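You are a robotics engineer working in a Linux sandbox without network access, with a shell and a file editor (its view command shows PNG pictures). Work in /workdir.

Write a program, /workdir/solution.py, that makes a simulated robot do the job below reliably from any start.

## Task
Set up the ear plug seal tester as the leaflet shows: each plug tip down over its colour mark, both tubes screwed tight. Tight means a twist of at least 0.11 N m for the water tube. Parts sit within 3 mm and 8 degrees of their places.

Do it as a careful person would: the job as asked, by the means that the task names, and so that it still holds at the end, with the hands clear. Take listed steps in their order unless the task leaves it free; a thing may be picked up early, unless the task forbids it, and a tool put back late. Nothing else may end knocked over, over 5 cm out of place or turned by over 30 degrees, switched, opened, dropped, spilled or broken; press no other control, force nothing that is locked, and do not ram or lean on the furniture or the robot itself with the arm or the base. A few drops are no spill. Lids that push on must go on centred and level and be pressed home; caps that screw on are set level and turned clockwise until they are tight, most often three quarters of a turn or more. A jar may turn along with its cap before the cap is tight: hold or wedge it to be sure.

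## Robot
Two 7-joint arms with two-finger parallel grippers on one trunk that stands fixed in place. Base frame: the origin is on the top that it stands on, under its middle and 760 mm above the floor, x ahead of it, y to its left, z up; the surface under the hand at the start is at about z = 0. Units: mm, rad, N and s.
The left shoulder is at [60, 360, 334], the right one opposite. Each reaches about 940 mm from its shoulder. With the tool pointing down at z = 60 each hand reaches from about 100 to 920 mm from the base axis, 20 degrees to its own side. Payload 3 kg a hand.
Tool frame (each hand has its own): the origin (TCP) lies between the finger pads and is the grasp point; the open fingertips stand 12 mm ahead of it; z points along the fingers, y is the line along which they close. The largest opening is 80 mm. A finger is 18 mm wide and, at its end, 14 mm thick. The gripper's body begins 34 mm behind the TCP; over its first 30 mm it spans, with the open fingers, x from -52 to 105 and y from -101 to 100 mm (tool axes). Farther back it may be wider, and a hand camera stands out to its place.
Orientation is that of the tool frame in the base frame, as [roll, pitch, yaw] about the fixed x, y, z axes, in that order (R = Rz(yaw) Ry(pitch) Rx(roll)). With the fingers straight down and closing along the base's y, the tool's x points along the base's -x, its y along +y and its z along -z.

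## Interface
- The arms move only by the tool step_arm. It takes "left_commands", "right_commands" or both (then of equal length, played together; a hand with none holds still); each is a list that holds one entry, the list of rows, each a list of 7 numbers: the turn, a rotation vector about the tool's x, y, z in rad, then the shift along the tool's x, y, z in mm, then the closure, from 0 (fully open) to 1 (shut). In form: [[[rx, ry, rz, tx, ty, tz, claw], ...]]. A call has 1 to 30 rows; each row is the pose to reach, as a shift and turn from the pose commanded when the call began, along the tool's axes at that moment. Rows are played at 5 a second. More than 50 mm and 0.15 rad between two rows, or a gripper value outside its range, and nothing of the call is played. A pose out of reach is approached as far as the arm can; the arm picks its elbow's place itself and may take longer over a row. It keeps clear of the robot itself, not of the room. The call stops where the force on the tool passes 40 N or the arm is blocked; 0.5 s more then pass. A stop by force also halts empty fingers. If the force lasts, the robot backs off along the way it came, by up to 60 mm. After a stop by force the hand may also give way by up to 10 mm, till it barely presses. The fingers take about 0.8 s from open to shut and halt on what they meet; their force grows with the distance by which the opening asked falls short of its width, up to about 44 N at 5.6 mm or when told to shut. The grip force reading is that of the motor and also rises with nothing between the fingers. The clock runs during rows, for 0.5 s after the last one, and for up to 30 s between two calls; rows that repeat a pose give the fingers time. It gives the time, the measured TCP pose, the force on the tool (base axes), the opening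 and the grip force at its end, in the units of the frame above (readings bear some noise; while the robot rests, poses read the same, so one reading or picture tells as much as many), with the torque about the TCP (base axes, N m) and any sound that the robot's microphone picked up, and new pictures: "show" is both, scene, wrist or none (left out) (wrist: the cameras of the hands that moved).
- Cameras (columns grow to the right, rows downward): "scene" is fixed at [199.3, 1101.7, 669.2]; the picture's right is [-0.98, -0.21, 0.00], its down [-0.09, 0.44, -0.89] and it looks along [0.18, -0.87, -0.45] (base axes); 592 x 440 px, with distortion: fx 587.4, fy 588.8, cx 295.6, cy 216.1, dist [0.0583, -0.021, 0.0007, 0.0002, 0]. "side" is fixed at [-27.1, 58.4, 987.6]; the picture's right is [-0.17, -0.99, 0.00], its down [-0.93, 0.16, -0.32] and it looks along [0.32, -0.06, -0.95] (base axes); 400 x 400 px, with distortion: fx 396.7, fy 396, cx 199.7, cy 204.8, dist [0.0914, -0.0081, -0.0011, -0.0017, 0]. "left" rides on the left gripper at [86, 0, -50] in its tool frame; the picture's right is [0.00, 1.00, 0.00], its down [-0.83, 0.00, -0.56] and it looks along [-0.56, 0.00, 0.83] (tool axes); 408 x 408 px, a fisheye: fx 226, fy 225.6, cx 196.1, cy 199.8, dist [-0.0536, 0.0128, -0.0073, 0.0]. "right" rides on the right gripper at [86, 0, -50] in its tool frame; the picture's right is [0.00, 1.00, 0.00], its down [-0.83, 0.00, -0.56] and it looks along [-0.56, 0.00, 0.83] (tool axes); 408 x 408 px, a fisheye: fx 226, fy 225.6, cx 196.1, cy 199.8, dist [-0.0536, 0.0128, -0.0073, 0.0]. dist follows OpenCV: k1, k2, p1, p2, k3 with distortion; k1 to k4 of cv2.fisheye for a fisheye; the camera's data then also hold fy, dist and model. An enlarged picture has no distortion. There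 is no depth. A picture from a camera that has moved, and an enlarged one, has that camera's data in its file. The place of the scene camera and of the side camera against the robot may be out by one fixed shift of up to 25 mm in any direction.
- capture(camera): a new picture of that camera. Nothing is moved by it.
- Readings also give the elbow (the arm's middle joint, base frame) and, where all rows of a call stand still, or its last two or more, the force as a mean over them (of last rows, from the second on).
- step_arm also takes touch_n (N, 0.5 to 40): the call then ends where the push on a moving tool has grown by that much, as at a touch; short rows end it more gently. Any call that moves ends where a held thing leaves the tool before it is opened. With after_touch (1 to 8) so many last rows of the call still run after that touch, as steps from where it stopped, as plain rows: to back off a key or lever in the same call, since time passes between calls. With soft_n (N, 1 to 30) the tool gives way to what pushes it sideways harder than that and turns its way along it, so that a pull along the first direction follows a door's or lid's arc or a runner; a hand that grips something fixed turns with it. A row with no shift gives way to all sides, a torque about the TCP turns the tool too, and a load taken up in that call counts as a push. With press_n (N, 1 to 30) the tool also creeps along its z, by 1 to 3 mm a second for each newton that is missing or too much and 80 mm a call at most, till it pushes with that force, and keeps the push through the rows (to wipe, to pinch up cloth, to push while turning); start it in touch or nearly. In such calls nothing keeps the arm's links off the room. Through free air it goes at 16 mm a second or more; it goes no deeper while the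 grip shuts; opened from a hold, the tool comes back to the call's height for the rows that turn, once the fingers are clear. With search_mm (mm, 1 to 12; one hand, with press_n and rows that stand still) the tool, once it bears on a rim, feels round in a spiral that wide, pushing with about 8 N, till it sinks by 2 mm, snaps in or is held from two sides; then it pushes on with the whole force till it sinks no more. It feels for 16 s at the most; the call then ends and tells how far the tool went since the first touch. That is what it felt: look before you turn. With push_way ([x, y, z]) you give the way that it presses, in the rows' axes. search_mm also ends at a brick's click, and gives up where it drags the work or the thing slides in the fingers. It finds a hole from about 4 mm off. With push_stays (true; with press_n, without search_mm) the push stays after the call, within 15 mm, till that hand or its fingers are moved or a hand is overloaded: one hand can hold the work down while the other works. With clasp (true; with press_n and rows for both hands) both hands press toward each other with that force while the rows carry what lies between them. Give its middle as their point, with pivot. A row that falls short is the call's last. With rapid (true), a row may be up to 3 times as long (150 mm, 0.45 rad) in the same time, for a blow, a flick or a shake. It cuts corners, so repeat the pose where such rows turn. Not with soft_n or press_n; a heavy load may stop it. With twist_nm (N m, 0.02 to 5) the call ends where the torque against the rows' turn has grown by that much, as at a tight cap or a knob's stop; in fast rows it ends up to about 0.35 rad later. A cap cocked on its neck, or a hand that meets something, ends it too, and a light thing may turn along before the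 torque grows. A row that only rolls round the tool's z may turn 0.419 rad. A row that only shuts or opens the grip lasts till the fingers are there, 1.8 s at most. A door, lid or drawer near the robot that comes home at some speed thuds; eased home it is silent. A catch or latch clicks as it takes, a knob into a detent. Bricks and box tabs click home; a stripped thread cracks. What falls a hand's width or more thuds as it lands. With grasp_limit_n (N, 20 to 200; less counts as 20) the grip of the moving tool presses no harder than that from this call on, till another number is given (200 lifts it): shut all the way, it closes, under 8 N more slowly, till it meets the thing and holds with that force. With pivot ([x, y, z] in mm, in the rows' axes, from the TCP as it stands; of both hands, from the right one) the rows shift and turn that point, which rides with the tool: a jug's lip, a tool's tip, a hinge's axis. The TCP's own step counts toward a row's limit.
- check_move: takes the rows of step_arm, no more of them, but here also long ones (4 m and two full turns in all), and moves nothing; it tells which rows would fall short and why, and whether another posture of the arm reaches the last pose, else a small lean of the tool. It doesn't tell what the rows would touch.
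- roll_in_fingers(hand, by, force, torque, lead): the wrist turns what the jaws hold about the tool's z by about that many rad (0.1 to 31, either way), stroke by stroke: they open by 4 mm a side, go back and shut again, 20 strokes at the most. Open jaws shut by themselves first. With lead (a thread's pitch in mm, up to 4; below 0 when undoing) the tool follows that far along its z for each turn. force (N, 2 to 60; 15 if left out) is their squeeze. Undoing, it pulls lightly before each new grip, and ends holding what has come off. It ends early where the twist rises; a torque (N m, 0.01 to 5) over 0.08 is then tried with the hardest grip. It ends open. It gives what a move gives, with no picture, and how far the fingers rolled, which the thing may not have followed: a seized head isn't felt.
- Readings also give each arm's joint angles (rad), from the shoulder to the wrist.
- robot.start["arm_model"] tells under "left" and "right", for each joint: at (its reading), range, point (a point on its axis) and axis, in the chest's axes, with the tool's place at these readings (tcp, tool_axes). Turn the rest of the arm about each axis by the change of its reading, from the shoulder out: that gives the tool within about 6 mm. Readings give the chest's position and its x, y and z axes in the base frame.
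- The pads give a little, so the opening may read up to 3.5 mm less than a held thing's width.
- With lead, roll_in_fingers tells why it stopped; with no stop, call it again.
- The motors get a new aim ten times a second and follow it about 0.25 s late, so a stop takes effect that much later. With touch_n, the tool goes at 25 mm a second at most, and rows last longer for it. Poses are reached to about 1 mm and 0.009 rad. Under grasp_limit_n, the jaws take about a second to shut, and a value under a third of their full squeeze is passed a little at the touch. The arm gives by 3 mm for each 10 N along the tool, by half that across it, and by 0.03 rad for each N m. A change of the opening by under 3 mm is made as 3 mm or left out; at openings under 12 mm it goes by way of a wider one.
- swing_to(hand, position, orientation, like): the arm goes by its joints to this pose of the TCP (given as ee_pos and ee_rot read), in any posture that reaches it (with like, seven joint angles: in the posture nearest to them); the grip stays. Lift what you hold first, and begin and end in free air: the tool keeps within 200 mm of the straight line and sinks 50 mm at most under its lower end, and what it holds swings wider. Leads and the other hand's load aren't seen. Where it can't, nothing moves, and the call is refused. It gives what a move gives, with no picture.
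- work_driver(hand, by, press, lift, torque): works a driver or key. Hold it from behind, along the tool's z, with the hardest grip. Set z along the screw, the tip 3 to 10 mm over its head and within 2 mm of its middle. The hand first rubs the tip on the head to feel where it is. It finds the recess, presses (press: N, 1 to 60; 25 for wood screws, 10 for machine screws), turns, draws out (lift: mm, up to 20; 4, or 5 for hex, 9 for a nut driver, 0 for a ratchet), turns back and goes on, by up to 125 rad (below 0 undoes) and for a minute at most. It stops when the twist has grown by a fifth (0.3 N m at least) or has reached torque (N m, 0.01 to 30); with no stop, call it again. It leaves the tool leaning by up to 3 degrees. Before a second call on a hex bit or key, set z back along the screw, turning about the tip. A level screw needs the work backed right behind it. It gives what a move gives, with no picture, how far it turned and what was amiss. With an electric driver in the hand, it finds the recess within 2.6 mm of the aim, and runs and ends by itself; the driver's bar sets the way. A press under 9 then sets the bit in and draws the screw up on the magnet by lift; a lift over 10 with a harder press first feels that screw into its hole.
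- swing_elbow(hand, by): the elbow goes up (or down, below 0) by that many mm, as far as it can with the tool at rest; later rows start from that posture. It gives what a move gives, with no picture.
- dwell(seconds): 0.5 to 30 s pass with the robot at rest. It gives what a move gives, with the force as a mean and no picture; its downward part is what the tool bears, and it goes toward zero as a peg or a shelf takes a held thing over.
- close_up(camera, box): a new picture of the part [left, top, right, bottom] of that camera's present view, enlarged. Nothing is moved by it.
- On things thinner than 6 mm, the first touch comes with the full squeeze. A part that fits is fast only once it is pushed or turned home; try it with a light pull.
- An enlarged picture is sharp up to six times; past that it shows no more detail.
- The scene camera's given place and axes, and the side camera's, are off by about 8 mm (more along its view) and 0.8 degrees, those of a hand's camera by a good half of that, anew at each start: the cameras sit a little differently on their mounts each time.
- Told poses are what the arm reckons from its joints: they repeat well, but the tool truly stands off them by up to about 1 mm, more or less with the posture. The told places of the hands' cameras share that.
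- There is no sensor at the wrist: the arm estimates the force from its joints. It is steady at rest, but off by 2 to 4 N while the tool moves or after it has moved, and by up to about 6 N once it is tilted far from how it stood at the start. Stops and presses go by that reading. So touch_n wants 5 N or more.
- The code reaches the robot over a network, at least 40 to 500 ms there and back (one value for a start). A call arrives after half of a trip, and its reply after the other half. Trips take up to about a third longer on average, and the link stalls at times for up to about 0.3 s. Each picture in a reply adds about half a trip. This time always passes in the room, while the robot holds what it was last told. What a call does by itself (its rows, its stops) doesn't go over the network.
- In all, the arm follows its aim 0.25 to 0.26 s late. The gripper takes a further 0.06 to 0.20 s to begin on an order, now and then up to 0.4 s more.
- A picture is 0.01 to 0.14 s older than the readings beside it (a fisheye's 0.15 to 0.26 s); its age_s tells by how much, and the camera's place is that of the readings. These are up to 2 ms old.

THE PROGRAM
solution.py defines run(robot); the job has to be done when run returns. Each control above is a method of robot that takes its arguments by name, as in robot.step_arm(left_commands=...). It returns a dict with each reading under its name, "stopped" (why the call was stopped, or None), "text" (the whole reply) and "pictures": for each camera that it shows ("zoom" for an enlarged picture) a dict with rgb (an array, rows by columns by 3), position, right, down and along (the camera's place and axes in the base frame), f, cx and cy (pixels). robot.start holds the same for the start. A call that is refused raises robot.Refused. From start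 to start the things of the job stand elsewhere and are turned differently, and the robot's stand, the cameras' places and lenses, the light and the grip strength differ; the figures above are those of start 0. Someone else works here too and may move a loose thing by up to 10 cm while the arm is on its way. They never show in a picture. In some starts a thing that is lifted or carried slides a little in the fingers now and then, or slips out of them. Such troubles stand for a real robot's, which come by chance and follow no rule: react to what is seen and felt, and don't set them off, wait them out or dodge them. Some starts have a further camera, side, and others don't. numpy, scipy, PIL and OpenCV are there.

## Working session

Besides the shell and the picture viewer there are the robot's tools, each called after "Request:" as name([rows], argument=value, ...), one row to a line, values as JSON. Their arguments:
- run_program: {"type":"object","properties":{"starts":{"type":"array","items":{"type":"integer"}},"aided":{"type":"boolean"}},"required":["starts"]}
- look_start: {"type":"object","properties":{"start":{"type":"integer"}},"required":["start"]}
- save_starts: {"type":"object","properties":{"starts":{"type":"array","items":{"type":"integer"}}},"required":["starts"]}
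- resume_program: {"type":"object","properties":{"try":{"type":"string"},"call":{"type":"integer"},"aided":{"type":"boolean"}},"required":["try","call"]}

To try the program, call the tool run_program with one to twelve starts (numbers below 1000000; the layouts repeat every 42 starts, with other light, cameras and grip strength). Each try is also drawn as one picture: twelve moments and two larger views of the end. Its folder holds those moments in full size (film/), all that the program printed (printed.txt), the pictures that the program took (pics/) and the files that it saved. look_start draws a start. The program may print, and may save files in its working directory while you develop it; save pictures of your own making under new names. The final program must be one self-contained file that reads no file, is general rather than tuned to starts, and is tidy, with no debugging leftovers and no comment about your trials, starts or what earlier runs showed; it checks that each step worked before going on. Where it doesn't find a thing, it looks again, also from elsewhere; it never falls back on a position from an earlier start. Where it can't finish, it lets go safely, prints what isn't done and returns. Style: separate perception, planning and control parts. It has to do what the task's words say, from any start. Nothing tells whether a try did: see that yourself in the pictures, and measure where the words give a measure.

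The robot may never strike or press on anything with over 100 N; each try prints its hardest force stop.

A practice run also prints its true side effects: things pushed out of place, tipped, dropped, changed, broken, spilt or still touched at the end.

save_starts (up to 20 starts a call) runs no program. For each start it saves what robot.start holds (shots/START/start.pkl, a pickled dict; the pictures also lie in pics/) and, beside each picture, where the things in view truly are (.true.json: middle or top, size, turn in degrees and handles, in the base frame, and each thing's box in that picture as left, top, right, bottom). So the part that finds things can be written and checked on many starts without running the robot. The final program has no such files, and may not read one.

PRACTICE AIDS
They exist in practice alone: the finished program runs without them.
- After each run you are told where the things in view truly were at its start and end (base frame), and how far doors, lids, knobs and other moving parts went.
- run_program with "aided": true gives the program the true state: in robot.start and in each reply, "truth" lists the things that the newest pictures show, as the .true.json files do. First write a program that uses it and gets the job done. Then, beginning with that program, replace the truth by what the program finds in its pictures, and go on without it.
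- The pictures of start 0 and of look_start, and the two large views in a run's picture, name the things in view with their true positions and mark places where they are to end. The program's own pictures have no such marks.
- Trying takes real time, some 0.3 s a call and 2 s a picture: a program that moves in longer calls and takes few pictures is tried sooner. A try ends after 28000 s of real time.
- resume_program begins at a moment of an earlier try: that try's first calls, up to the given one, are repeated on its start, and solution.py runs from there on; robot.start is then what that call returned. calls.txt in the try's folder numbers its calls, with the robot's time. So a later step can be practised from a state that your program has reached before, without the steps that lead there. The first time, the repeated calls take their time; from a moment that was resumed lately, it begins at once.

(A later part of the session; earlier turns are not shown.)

View /workdir/tmp/a.png

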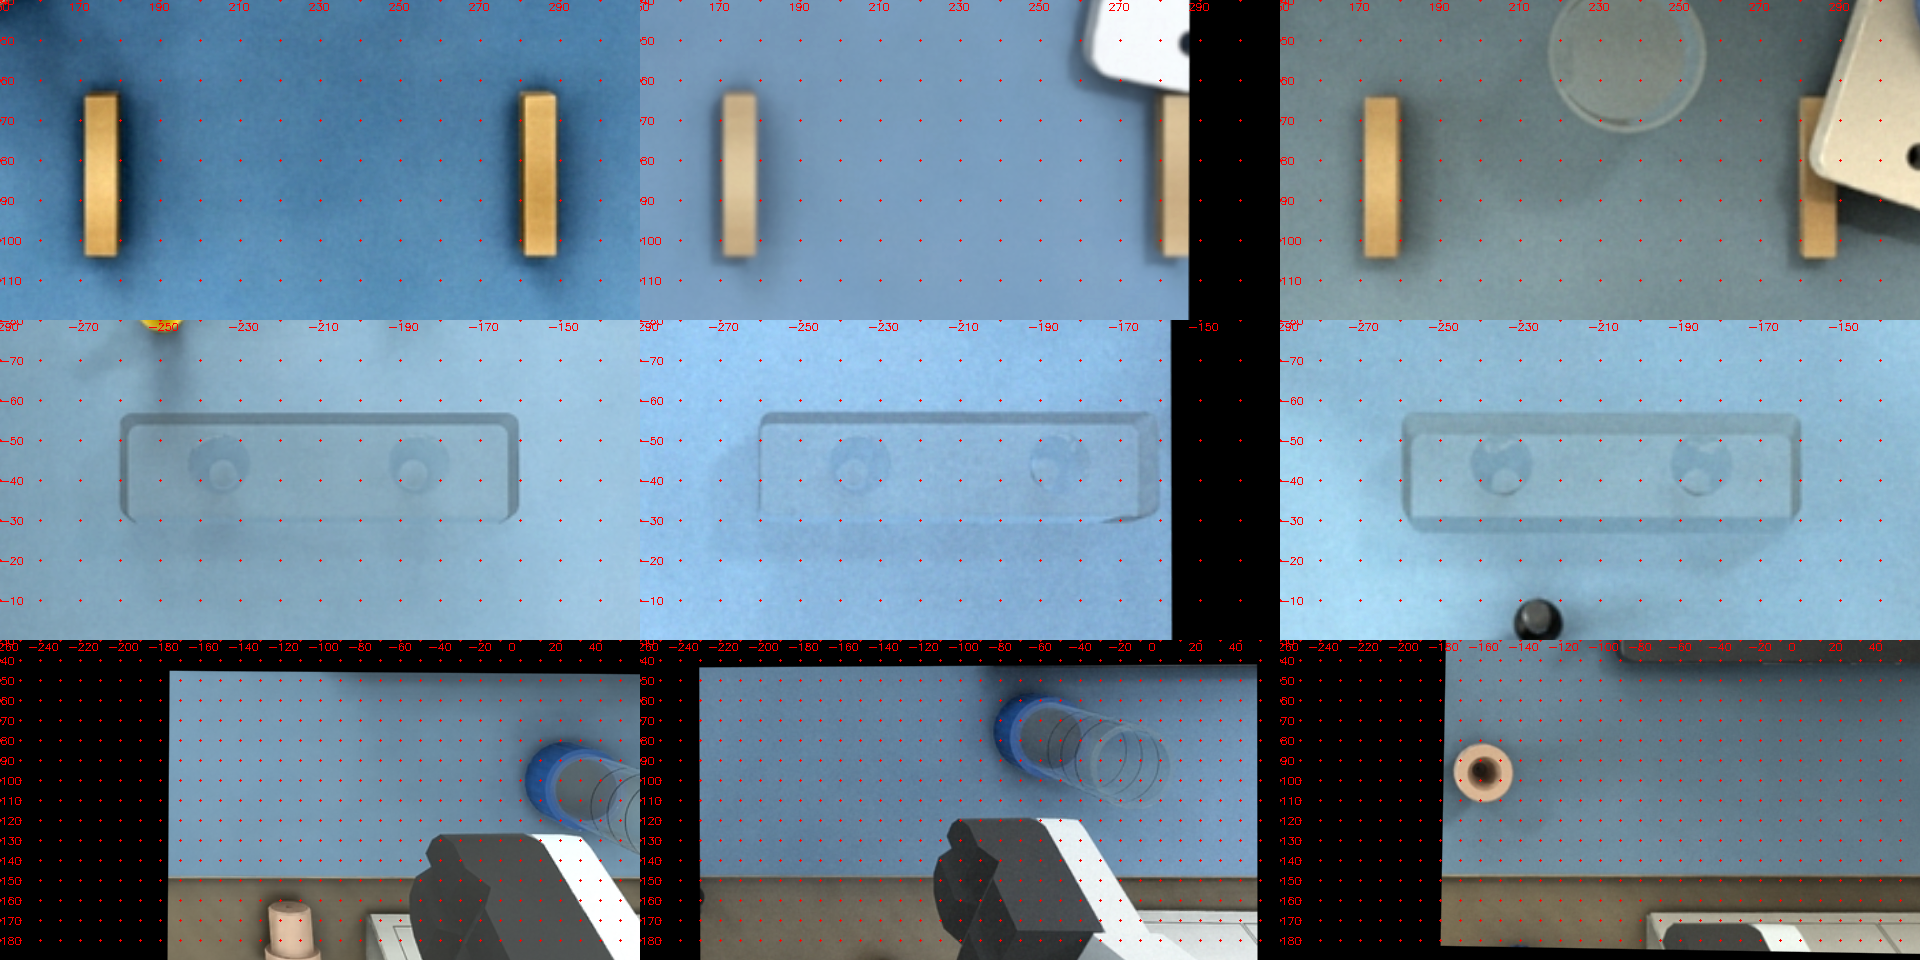

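```bash
cd /workdir/dev && ls -la . src && cat src/00_head.py src/05_solid.py src/10_shapes.py
```

```text
.:
total 88
drwxr-xr-x 4 agent agent 4096 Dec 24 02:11 .
drwxr-xr-x 8 agent agent 4096 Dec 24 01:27 ..
-rw-r--r-- 1 agent agent 3288 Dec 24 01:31 base_ctl.py
-rw-r--r-- 1 agent agent 2130 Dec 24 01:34 cal0.py
-rw-r--r-- 1 agent agent 1069 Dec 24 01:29 cam.py
-rw-r--r-- 1 agent agent 3249 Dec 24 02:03 collect.py
-rw-r--r-- 1 agent agent 2638 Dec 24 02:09 dims.py
-rw-r--r-- 1 agent agent 2434 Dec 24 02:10 dims2.py
-rw-r--r-- 1 agent agent 6033 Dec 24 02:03 exp_ctl.py
-rw-r--r-- 1 agent agent 1003 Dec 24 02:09 lib.py
-rw-r--r-- 1 agent agent 3019 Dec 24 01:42 meas1.py
-rw-r--r-- 1 agent agent 1676 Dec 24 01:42 meas2.py
-rw-r--r-- 1 agent agent  108 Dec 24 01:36 mkexp.sh
-rw-r--r-- 1 agent agent  709 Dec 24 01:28 mont.py
drwxr-xr-x 2 agent agent 4096 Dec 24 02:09 old
-rw-r--r-- 1 agent agent 1344 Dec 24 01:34 ov.py
drwxr-xr-x 2 agent agent 4096 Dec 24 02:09 src
-rw-r--r-- 1 agent agent  995 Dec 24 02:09 t_cal.py
-rw-r--r-- 1 agent agent 1573 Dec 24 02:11 t_col.py
-rw-r--r-- 1 agent agent 1162 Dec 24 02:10 t_near.py
-rw-r--r-- 1 agent agent  338 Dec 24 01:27 truth.py

src:
total 52
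drwxr-xr-x 2 agent agent  4096 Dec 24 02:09 .
drwxr-xr-x 4 agent agent  4096 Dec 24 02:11 ..
-rw-r--r-- 1 agent agent  2820 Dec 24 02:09 00_head.py
-rw-r--r-- 1 agent agent  2726 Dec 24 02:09 05_solid.py
-rw-r--r-- 1 agent agent  7221 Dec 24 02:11 10_shapes.py
-rw-r--r-- 1 agent agent 13128 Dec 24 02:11 20_edges.py
-rw-r--r-- 1 agent agent 12084 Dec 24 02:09 40_kin.py
"""Sets up the ear plug seal tester: cups, deck, ear canals, plugs and water tubes, in that order.

Units are mm, rad, N and s. A pose is a 4 x 4 matrix in the base frame unless it is named otherwise.
"""
import heapq
import itertools
from dataclasses import dataclass, field

import cv2
import numpy as np
from numpy.lib.stride_tricks import sliding_window_view
from scipy.optimize import least_squares
from scipy.spatial.transform import Rotation

# ======================================================================================
# Geometry
# ======================================================================================

X, Y, Z = np.eye(3)


def norm(v):
    return np.linalg.norm(v, axis=-1)


def unit(v):
    return v / np.maximum(norm(v), 1e-12)[..., None]


def turn(axis, angle, centre=(0.0, 0.0, 0.0)):
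    """The pose (or poses, for many angles) that turns about an axis through a centre."""
    angle = np.asarray(angle, float)[..., None, None]
    cross = np.cross(np.eye(3), axis)
    out = np.tile(np.eye(4), angle.shape[:-2] + (1, 1))
    out[..., :3, :3] += np.sin(angle) * cross + (1 - np.cos(angle)) * (cross @ cross)
    out[..., :3, 3] = centre - out[..., :3, :3] @ centre
    return out


def shift(offset):
    offset = np.asarray(offset, float)
    out = np.tile(np.eye(4), offset.shape[:-1] + (1, 1))
    out[..., :3, 3] = offset
    return out


def from_step(step):
    """The pose given by a rotation vector and a shift, six numbers in all."""
    out = shift(step[3:6])
    out[:3, :3] = cv2.Rodrigues(np.array(step[:3], float))[0]
    return out


def to_step(pose):
    return np.r_[Rotation.from_matrix(pose[:3, :3]).as_rotvec(), pose[:3, 3]]


def inverse(pose):
    return np.linalg.inv(pose)


def apply(pose, points):
    """Points (n, 3) carried by a pose, or by each of many poses."""
    return points @ np.swapaxes(pose[..., :3, :3], -1, -2) + pose[..., None, :3, 3]


def spot(pose, point=(0.0, 0.0, 0.0)):
    """Where one point of a posed frame lies."""
    return pose[..., :3, :3] @ np.asarray(point, float) + pose[..., :3, 3]


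def angle_between(a, b):
    return np.arccos(np.clip(np.sum(unit(a) * unit(b), -1), -1, 1))


def swing(a, b, centre=(0.0, 0.0, 0.0)):
    """The least turn that takes direction a to direction b."""
    axis = np.cross(a, b)
    if norm(axis) < 1e-9:
        axis = np.cross(a, X if abs(a[0]) < 0.9 else Y)
    return turn(unit(axis), angle_between(a, b), centre)


def along(origin, axis):
    """A pose at an origin whose z is the given axis."""
    return shift(origin) @ swing(Z, unit(np.asarray(axis, float)))


def heading(angle):
    return np.stack([np.cos(angle), np.sin(angle), np.zeros_like(angle, float)], -1)


def around(count):
    return np.linspace(-np.pi, np.pi, count, endpoint=False)


DOWN = turn(Y, np.pi)


class Solid:
    """A box, or with `rounded` an upright cylinder, grown by `pad` on all sides."""

    def __init__(self, pose, half, rounded=False, pad=0.0, spacing=11.0):
        self.pose, self.half = pose, np.asarray(half, float)
        self.rounded, self.pad, self.spacing = rounded, pad, spacing

    def moved(self, pose):
        return Solid(pose @ self.pose, self.half, self.rounded, self.pad, self.spacing)

    def local(self, points):
        return (points - self.pose[:3, 3]) @ self.pose[:3, :3]

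    def distance(self, points):
        local = np.abs(self.local(points))
        if self.rounded:
            beyond = [np.hypot(local[..., 0], local[..., 1]) - self.half[0], local[..., 2] - self.half[2]]
        else:
            beyond = [local[..., i] - self.half[i] for i in range(3)]
        outside = np.sqrt(sum(np.maximum(b, 0) ** 2 for b in beyond))
        return outside + np.minimum(np.maximum.reduce(beyond), 0) - self.pad

    def cuts(self, eye, points):
        """Whether the solid stands in the line of sight from the eye to each point."""
        start = self.local(points)
        way = self.local(eye) - start + 1e-9
        enter, leave = 0.0, 1.0
        for i in range(2 * self.rounded, 3):
            middle, spread = -start[..., i] / way[..., i], self.half[i] / np.abs(way[..., i])
            enter, leave = np.maximum(enter, middle - spread), np.minimum(leave, middle + spread)
        if self.rounded:
            (x, y, _), (dx, dy, _) = np.moveaxis(start, -1, 0), np.moveaxis(way, -1, 0)
            run = dx * dx + dy * dy
            middle = -(x * dx + y * dy) / run
            spread = np.sqrt(np.maximum(middle ** 2 - (x * x + y * y - self.half[0] ** 2) / run, 0))
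            enter, leave = np.maximum(enter, middle - spread), np.minimum(leave, middle + spread)
        return enter < leave

    def points(self):
        """Points along a box's edges, or over a cylinder's wall."""
        marks = [np.linspace(-h, h, int(np.ceil(2 * h / self.spacing)) + 1) for h in self.half]
        if self.rounded:
            ring = self.half[0] * heading(around(max(8, 3 * len(marks[0]))))
            return apply(self.pose, np.concatenate([ring + z * Z for z in marks[2]]))
        grid = np.stack(np.meshgrid(*marks), -1).reshape(-1, 3)
        return apply(self.pose, grid[np.isclose(np.abs(grid), self.half).sum(1) >= 2])


def block(x, y, z, **options):
    """The box that spans the given ranges."""
    span = np.sort(np.array([x, y, z], float))
    return Solid(shift(span.mean(1)), np.ptp(span, axis=1) / 2, **options)


def drum(radius, z, centre=(0.0, 0.0), **options):
    return Solid(shift([*centre, np.mean(z)]), [radius, radius, np.ptp(z) / 2], True, **options)


# ======================================================================================
# The parts of the tester
# ======================================================================================

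def circle(radius, z, centre=(0.0, 0.0), count=32, printed=False):
    """Edge samples of a level circle: point, tangent and, for a printed line, the way it faces."""
    out = heading(around(count))
    return np.stack([np.array([*centre, z]) + radius * out, np.cross(Z, out), printed * out], 1)


def oblong(half, corner, z, spacing, centre=(0.0, 0.0)):
    """Edge samples of the straight sides of a level rectangle with rounded corners."""
    samples = []
    for out, run, (offset, length) in ((X, Y, half), (-X, Y, half), (Y, X, half[::-1]), (-Y, X, half[::-1])):
        for way in np.linspace(corner - length, length - corner, 1 + int(2 * (length - corner) / spacing)):
            samples.append([np.array([*centre, z]) + offset * out + way * run, run, 0 * out])
    return np.array(samples)


def wall(low, high, count, centre=(0.0, 0.0)):
    """Samples of the two outlines of a cone between two (z, radius) pairs: centre, radius, slope, side."""
    slope = (high[1] - low[1]) / (high[0] - low[0])
    levels = np.linspace(low, high, 2 * count + 1)[1::2]
    return np.array([[*centre, z, radius, slope, side] for z, radius in levels for side in (-1, 1)])


def dots(radius, z, centre=(0.0, 0.0), count=8):
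    return circle(radius, z, centre, count)[:, 0]


class Shape:
    """A kind of part as the cameras see it. Its frame's origin is under its middle and z points up."""

    def __init__(self, name, rims, walls, opaque, colours, solids, grain):
        self.name, self.rims, self.walls = name, np.concatenate(rims), np.concatenate(walls)
        self.opaque, self.solids, self.grain = opaque, solids, grain
        self.colours = {colour: np.concatenate(points) for colour, points in colours.items()}
        self.surface = np.concatenate([solid.points() for solid in solids])
        self.height = self.surface[:, 2].max()
        self.middle = self.height / 2 * Z
        self.radius = norm(self.surface[:, :2]).max()
        self.is_line = np.r_[self.rims[:, 2].any(1), np.zeros(len(self.walls), bool)]
        self.is_round = all(solid.rounded for solid in solids)

    def edges(self, eye):
        """Points and tangents of the edges, and how plainly each shows from the eye (or from many eyes)."""
        eye = eye[..., None, :]
        centre, (radius, slope, side) = self.walls[:, :3], self.walls[:, 3:].T
        x, y, z = np.moveaxis(eye - centre, -1, 0)
        cosine = (radius + slope * z) / (np.hypot(x, y) + 1e-9)
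        out = heading(np.arctan2(y, x) + side * np.arccos(np.clip(cosine, -1, 1)))
        rim, run, facing = (self.rims[:, i] + 0 * eye for i in range(3))
        points = np.concatenate([rim, centre + radius[:, None] * out], -2)
        tangents = np.concatenate([run, Z + slope[:, None] * out], -2)
        seen = np.concatenate([np.sum(facing * (eye - rim), -1) >= 0, np.abs(cosine) < 1], -1)
        for solid in self.opaque:
            seen &= ~solid.cuts(eye, points)
        return points, tangents, seen * np.sin(angle_between(tangents, eye - points))


SEATS = [(0.0, 34.0), (0.0, -34.0)]
POSTS = [(0.0, 74.0), (0.0, -74.0)]
MARKS = [(-34.0, 34.0), (-34.0, -34.0)]
PLATE_TOP, RECESS_FLOOR, SHOULDER, PIN_TOP = 13.0, 9.0, 58.0, 76.0

STAND = Shape(
    "stand",
    rims=[oblong((45.2, 95.1), 9, 11.5, 12, (-3, 0))]
    + [circle(5.9, PLATE_TOP, c, 16) for c in MARKS] + [oblong((8.1, 17.1), 3, PLATE_TOP, 4, c) for c in MARKS]
    + [circle(19.6, 11.4, c, 16) for c in SEATS] + [circle(6.5, SHOULDER - 1, c, 12) for c in POSTS],
    walls=[wall((20, 6.5), (56, 6.5), 4, c) for c in POSTS] + [wall((60, 3), (73, 3), 4, c) for c in POSTS],
    opaque=[drum(r, (0, z), c) for c in POSTS for r, z in ((6.3, SHOULDER - 1.2), (2.8, PIN_TOP - 1))],
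    colours={"white": [dots(2, PLATE_TOP, (x, y + d), 4) for x, y in MARKS for d in (-11.5, 11.5)]},
    solids=[block((-48, 42), (-95, 95), (0, PLATE_TOP))]
    + [drum(r, (0, z), c) for c in POSTS for r, z in ((6.5, SHOULDER), (3, PIN_TOP))],
    grain=2.5)

DECK = Shape(
    "deck",
    rims=[oblong((24.05, 86.05), 8, z, 9) for z in (0.8, 9.7)] + [circle(3.2, 10, c, 12) for c in POSTS]
    + [circle(r, z, c, 20) for c in SEATS for r, z in ((10.15, 20), (14.05, 20), (14.1, 11.2))],
    walls=[wall((11, 14.15), (19, 14.15), 2, c) for c in SEATS],
    opaque=[block((-23.95, 23.95), (-85.95, 85.95), (0.9, 9.6))] + [drum(13.9, (9, 19.9), c) for c in SEATS],
    colours={"blue": [dots(12.2, 19, c) for c in SEATS],
             "white": [dots(12, 10, (0, y), 4) for y in (-68, 0, 68)]},
    solids=[block((-24, 24), (-86, 86), (0, 10))] + [drum(14.3, (10, 20), c) for c in SEATS],
    grain=2.5)

CUP = Shape(
    "drip cup",
    rims=[circle(18, 0.1), circle(18, 40), circle(16.6, 40, count=16), circle(16.6, 3, count=16)]
    + [circle(18.1, z, count=24, printed=True) for z in (10.6, 18.6, 26.6)],
    walls=[wall((0, 18), (40, 18), 12)],
    opaque=[], colours={}, solids=[drum(18, (0, 40))], grain=1.3)

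TUBE = Shape(
    "water tube",
    rims=[circle(19.35, 0.1), circle(19.3, 15.9), circle(16.95, 74), circle(14.5, 74, count=16)]
    + [circle(17.15, z, count=20, printed=True) for z in (43.8, 53.8, 63.8)],
    walls=[wall((0, 19.4), (16, 19.4), 5), wall((17, 16.9), (74, 16.9), 14)],
    opaque=[drum(19.2, (0.2, 15.8))],
    colours={"blue": [dots(17.5, z) for z in (4, 12)]},
    solids=[drum(19.4, (0, 16)), drum(17, (16, 74))], grain=1.8)

CANAL = Shape(
    "ear canal",
    rims=[circle(9.95, 0.75, count=24), circle(13, 20.1), circle(12.95, 29.4), circle(7.8, 30, count=20)],
    walls=[wall((1, 10), (20, 10), 8), wall((20, 13), (29.3, 13), 4)],
    opaque=[drum(9.9, (0.8, 21)), drum(12.9, (20.15, 29.35)), drum(12.2, (21, 29.9))],
    colours={"peach": [dots(7, 4), dots(8, 14), dots(10.5, 23), dots(10.5, 29)]},
    solids=[drum(10, (0, 20), spacing=7), drum(13, (20, 30), spacing=7)], grain=1.2)


def plug_shape(colour, flanges):
    """An ear plug, tip down: its flanges, each from one (z, radius) pair to another, and its stem."""
    cores = [drum(radius - 0.15, (z, high[0] - 0.1))
             for low, high in flanges for z, radius in np.linspace(low, high, 5)[1::2]]
    return Shape(
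        f"{colour} plug",
        rims=[circle(2.3, 0.1, count=12), circle(3.15, 29.3, count=16), circle(2.4, 30, count=12)]
        + [circle(radius, z, count=int(4 * radius)) for _, (z, radius) in flanges],
        walls=[wall(low, high, 3) for low, high in flanges]
        + [wall((16, 2.7), (20, 2.7), 3), wall((20.5, 3.1), (29.3, 3.1), 5)],
        opaque=[drum(2.2, (0.2, 29.9)), drum(2.9, (20.5, 29.2))] + cores,
        colours={colour: [dots(r, z, count=4) for r, z in ((1.5, 2), (3, 8), (4.5, 12.5), (1, 19), (1.5, 28))]},
        solids=[drum(r, z, spacing=5) for r, z in ((3.2, (0, 5)), (4.6, (5, 11)), (6.2, (11, 14)), (3.2, (14, 30)))],
        grain=0.7)


PLUGS = {"yellow": plug_shape("yellow", [((0.5, 2.7), (4.5, 4.2)), ((5.2, 3.6), (9.1, 5.25)), ((9.8, 4.5), (13.7, 6.2))]),
         "black": plug_shape("black", [((0.5, 2.8), (7, 4.75)), ((7.5, 4.0), (13.8, 6.2))])}
```

```bash
cd /workdir/dev && cat src/20_edges.py
```

```text
# ======================================================================================
# Perception
# ======================================================================================

MOUNT = shift([86.2, 0, -50.2]) @ turn(Y, -0.598) @ turn(Z, np.pi / 2)
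DIRECTIONS = 12


def sample(image, uv):
    flat = uv.reshape(len(uv), -1, 2).astype(np.float32)
    return cv2.remap(image, flat, None, cv2.INTER_LINEAR).reshape(uv.shape[:-1] + image.shape[2:])


def ramp(values, zero, one):
    return np.clip((values - zero) / (one - zero), 0, 1)


def remembered(method):
    """Makes a picture's method work out each of its results only once."""
    def lookup(self, *arguments):
        key = (method.__name__, *arguments)
        if key not in self.memory:
            self.memory[key] = method(self, *arguments)
        return self.memory[key]
    return lookup


class Picture:
    """A picture without distortion, its camera's pose, and the solids that may hide things in it."""

    def __init__(self, rgb, pose, focal, centre, blinds=()):
        self.rgb, self.pose, self.focal = rgb, pose, focal
        self.centre, self.blinds = np.asarray(centre, float), list(blinds)
        self.size, self.eye, self.memory = np.array(rgb.shape[1::-1]), spot(pose), {}

    def project(self, points):
        local = (points - self.eye) @ self.pose[:3, :3]
        return self.centre + self.focal * local[..., :2] / np.maximum(local[..., 2:], 1.0)

    def on_level(self, uv, height):
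        """The points at a height that are seen at the given pixels."""
        ray = (np.asarray(uv, float) - self.centre) / self.focal @ self.pose[:3, :2].T + self.pose[:3, 2]
        return self.eye + ray * ((height - self.eye[2]) / np.minimum(ray[..., 2], -1e-3))[..., None]

    def scale(self, point):
        """Pixels to a millimetre at a point."""
        return self.focal / max((point - self.eye) @ self.pose[:3, 2], 20.0)

    def shows(self, points):
        uv = self.project(points)
        seen = ((uv > 2) & (uv < self.size - 3)).all(-1)
        for blind in self.blinds:
            seen &= ~blind.cuts(self.eye, points)
        return seen

    def normals(self, points, tangents):
        return unit(self.project(points + 0.05 * tangents) - self.project(points))[..., ::-1] * [1, -1]

    @remembered
    def slopes(self, blur):
        """Colour gradients along columns and rows, in units of the picture's grain."""
        smooth = cv2.GaussianBlur(np.sqrt(self.rgb.astype(np.float32) + 10), (0, 0), blur)
        dx, dy = (cv2.Sobel(smooth, cv2.CV_32F, i, 1 - i, scale=blur / 8) for i in (1, 0))
        grain = np.percentile(np.hypot(norm(dx[::3, ::3]), norm(dy[::3, ::3])), 30) + 0.01
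        return dx / grain, dy / grain

    @remembered
    def edge_maps(self, cell):
        """For each direction: how much more of an edge each cell holds than the cells round it."""
        dx, dy = self.slopes(max(0.8, cell / 4))
        xx, xy, yy = ((a * b).sum(-1) for a, b in ((dx, dx), (dx, dy), (dy, dy)))
        strength = np.maximum(np.sqrt(np.hypot(xx - yy, 2 * xy)) - 1.0, 0)
        strength, angle = strength / (strength + 2.5), np.arctan2(2 * xy, xx - yy)
        maps = []
        for direction in np.arange(DIRECTIONS, dtype=np.float32) * np.float32(2 * np.pi / DIRECTIONS):
            edge = cv2.dilate(strength * ramp(np.cos(angle - direction), 0.55, 0.92), np.ones((cell | 1,) * 2))
            edge = cv2.GaussianBlur(edge[::cell, ::cell], (0, 0), 0.6)
            maps.append(edge - cv2.blur(edge, (15, 15)))
        return np.array(maps)

    @remembered
    def colour(self, name):
        """How well each pixel has one of the parts' colours, from 0 to 1."""
        red, green, blue = np.moveaxis(np.log(cv2.GaussianBlur(self.rgb.astype(np.float32), (0, 0), 1.0) + 6), -1, 0)
        return np.ones_like(red)

    def match(self, points, tangents, is_line, reach):
        """For points on a model's edges: the nearest strong image edges, their normals and weights."""
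        uv, normal = self.project(points), self.normals(points, tangents)
        steps = np.arange(-np.ceil(reach) - 1, np.ceil(reach) + 1.1, 0.5)
        dx, dy = (sample(g, uv[:, None] + steps[:, None] * normal[:, None]) for g in self.slopes(1.0))
        for slope in (dx, dy):
            slope[is_line] = 3 * np.gradient(slope[is_line], axis=1)
        nx, ny = normal.T[:, :, None, None]
        across, astray = norm(dx * nx + dy * ny), norm(dy * nx - dx * ny)
        strength = np.maximum(across - 1.5 * astray - 0.7, 0)[:, 1:-1]
        before, here, after = across[:, :-2], across[:, 1:-1], across[:, 2:]
        merit = np.log1p(strength) * (here >= before) * (here > after) * np.exp(-0.7 * (steps[1:-1] / reach) ** 2)
        best = np.arange(len(uv)), merit.argmax(1)
        peak = 0.25 * (after - before)[best] / np.maximum((2 * here - before - after)[best], 1e-6)
        weight = (strength / (strength + 2.0))[best] * (merit[best] > 0)
        return uv + (steps[1:-1][best[1]] + np.clip(peak, -0.5, 0.5))[:, None] * normal, normal, weight


class Match:
    """A posed shape's edges, each paired with an edge of a picture that lies within reach (mm)."""

    def __init__(self, shape, pose, picture, reach):
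        points, tangents, plain = shape.edges(spot(inverse(pose), picture.eye))
        seen = (plain > 0.2) & picture.shows(apply(pose, points))
        self.picture, self.points, self.plain = picture, points[seen], plain[seen]
        self.share = self.plain.sum() / plain.sum()
        self.reach = max(1.5, reach * picture.scale(spot(pose, shape.middle)))
        self.targets, self.normals, self.weights = np.zeros((0, 2)), np.zeros((0, 2)), np.zeros(0)
        if seen.any():
            self.targets, self.normals, strength = picture.match(
                apply(pose, self.points), tangents[seen] @ pose[:3, :3].T, shape.is_line[seen], self.reach)
            self.weights = strength * self.plain

    def errors(self, pose):
        return np.sum((self.picture.project(apply(pose, self.points)) - self.targets) * self.normals, 1)

    def trust(self, errors):
        return self.weights / (1 + (errors / (0.7 * self.reach)) ** 2) ** 2


def refine(matches, poses_of, values, doubt):
    """Gauss-Newton steps on the values that give each match's pose; doubt is how far from 0 each may be."""
    def errors(values):
        return [match.errors(pose) for match, pose in zip(matches, poses_of(values))]

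    base = np.concatenate(errors(values))
    jacobian = np.stack([(np.concatenate(errors(values + d)) - base) / 1e-4 for d in 1e-4 * np.eye(len(values))], 1)
    prior = 4 / np.square(doubt)
    for _ in range(3):
        residuals = errors(values)
        trust = np.concatenate([match.trust(r) for match, r in zip(matches, residuals)])
        values = values - np.linalg.solve(jacobian.T @ (jacobian * trust[:, None]) + np.diag(prior),
                                          jacobian.T @ (trust * np.concatenate(residuals)) + prior * values)
    return values


LOOSE = np.array([0.3, 0.3, 0.3, 10, 10, 6])
LEVEL = np.array([0.004, 0.004, 0.3, 10, 10, 0.4])


def fit(shape, pose, pictures, doubt=LOOSE, axes=np.eye(4)):
    """Moves a pose till the shape's edges lie on the pictures'; doubt is for turns and shifts in the axes."""
    frame = shift(spot(pose, shape.middle) - spot(axes)) @ axes
    rest, values = inverse(frame) @ pose, np.zeros(6)

    def poses_of(values):
        return [frame @ from_step(values) @ rest] * len(pictures)

    for reach in np.geomspace(1.6 * shape.grain, 0.45, 5):
        matches = [Match(shape, pose, picture, reach) for picture in pictures]
        values = refine(matches, poses_of, values, doubt)
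        pose = poses_of(values)[0]
    return pose


def rating(shape, pose, picture):
    """How well a picture bears out a pose, from 0 to 1, by the edges and the colours that it should show."""
    match = Match(shape, pose, picture, 0.7)
    score = match.trust(match.errors(pose)).sum() / max(match.plain.sum(), 12.0)
    for colour, points in shape.colours.items():
        points = apply(pose, points)
        points = points[picture.shows(points)]
        if len(points):
            score *= ramp(sample(picture.colour(colour), picture.project(points)).mean(), 0.2, 0.8)
    return score


def slide(shape, poses, picture, reach):
    """Slides each pose level by up to reach (mm) to where it suits the picture; returns poses and scores."""
    middles = spot(poses, shape.middle)
    scale = picture.scale(middles[0])
    cell = max(1, round(shape.grain * scale))
    span = int(np.ceil(reach * scale / cell))
    points, tangents, weights = shape.edges(spot(inverse(poses), picture.eye))
    points = apply(poses, points)
    normals = picture.normals(points, tangents @ np.swapaxes(poses[:, :3, :3], 1, 2))
    layers = np.round(np.arctan2(normals[..., 1], normals[..., 0]) * DIRECTIONS / np.pi).astype(int) % DIRECTIONS
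    weights, maps = weights / weights.sum(1, keepdims=True), picture.edge_maps(cell)
    for colour, spots in shape.colours.items():
        points = np.concatenate([points, apply(poses, spots)], 1)
        layers = np.pad(layers, ((0, 0), (0, len(spots))), constant_values=len(maps))
        weights = np.pad(weights, ((0, 0), (0, len(spots))), constant_values=0.3 / len(spots))
        maps = np.concatenate([maps, picture.colour(colour)[None, ::cell, ::cell]])
    width = 2 * span + 1
    windows = sliding_window_view(np.pad(maps, ((0, 0), (width, width), (width, width))), (width, width), (1, 2))
    corners = np.round(picture.project(points) / cell).astype(int) + span + 1
    corners = np.clip(corners, 0, np.array(windows.shape[2:0:-1]) - 1)
    totals = np.array([weight[weight > 0] @ windows[layer[weight > 0], *corner[weight > 0].T[::-1]].reshape(-1, width ** 2)
                       for weight, layer, corner in zip(weights.astype(np.float32), layers, corners)])
    offsets = cell * (np.stack(np.divmod(totals.argmax(1), width)[::-1], 1) - span)
    return shift(picture.on_level(picture.project(middles) + offsets, middles[:, 2]) - middles) @ poses, totals.max(1)


def resting_poses(shape):
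    """The ways in which a shape may stand, lean or lie on a level at z = 0, with its middle over the origin."""
    if shape.is_round:
        rings = ((0, 1), (12, 6), (24, 12), (38, 16), (58, 22), (72, 28), (84, 32), (94, 32), (108, 28), (160, 8), (180, 1))
        poses = np.concatenate([turn(Z, around(count)) @ turn(Y, np.radians(tilt)) for tilt, count in rings])
    elif shape is DECK:
        poses = np.concatenate([turn(Z, around(48) / 2) @ lean for lean in
                                (np.eye(4), *turn(Y, [-0.25, 0.25]), *turn(X, [-0.12, 0.12]))])
    else:
        poses = turn(Z, around(96))
    lowest = apply(poses, shape.surface)[..., 2].min(1)
    return shift(-np.c_[spot(poses, shape.middle)[:, :2], lowest]) @ poses


@dataclass(eq=False)
class Part:
    shape: Shape
    pose: np.ndarray
    score: float = 1.0

    @property
    def middle(self):
        return spot(self.pose, self.shape.middle)

    @property
    def axis(self):
        return self.pose[:3, 2]

    def surface(self):
        return apply(self.pose, self.shape.surface)

    def solids(self):
        return [solid.moved(self.pose) for solid in self.shape.solids]

    def blinds(self):
        return [solid.moved(self.pose) for solid in self.shape.opaque]


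def best_fit(shape, poses, scores, picture, count, **options):
    """Fits the few most promising poses and returns the part that the picture bears out best."""
    fitted = [fit(shape, poses[i], [picture], **options) for i in np.argsort(-scores)[:count]]
    return max((Part(shape, pose, rating(shape, pose, picture)) for pose in fitted), key=lambda part: part.score)


def calibrate(sightings, board_level):
    """The correction to a hand camera's mount, and the stand's pose, from pictures and the stand in each."""
    guess = levelled(sightings[0][1], board_level)
    pictures = [picture for picture, _ in sightings]

    def poses_of(values):
        back, stand = inverse(from_step(values[:6])), guess @ from_step(values[6:])
        return [picture.pose @ back @ inverse(picture.pose) @ stand for picture in pictures]

    def mismatch(values):
        errors = [picture.project(apply(pose, STAND.rims[::4, 0])) - picture.project(apply(seen, STAND.rims[::4, 0]))
                  for (picture, seen), pose in zip(sightings, poses_of(values))]
        return np.r_[np.ravel(errors), values / doubt]

    doubt = np.array([0.02, 0.02, 0.02, 8, 8, 8, 0.001, 0.001, 0.2, 30, 30, 0.3])
    values = least_squares(mismatch, np.zeros(12), x_scale=doubt, loss="soft_l1").x
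    for reach in (2.0, 1.2, 0.8):
        matches = [Match(STAND, pose, picture, reach) for picture, pose in zip(pictures, poses_of(values))]
        values = refine(matches, poses_of, values, doubt)
    return from_step(values[:6]), levelled(guess @ from_step(values[6:]), board_level)


def levelled(pose, height):
    """A pose set upright, with its origin at a height."""
    return shift((height - pose[2, 3]) * Z) @ swing(pose[:3, 2], Z, spot(pose)) @ pose
```

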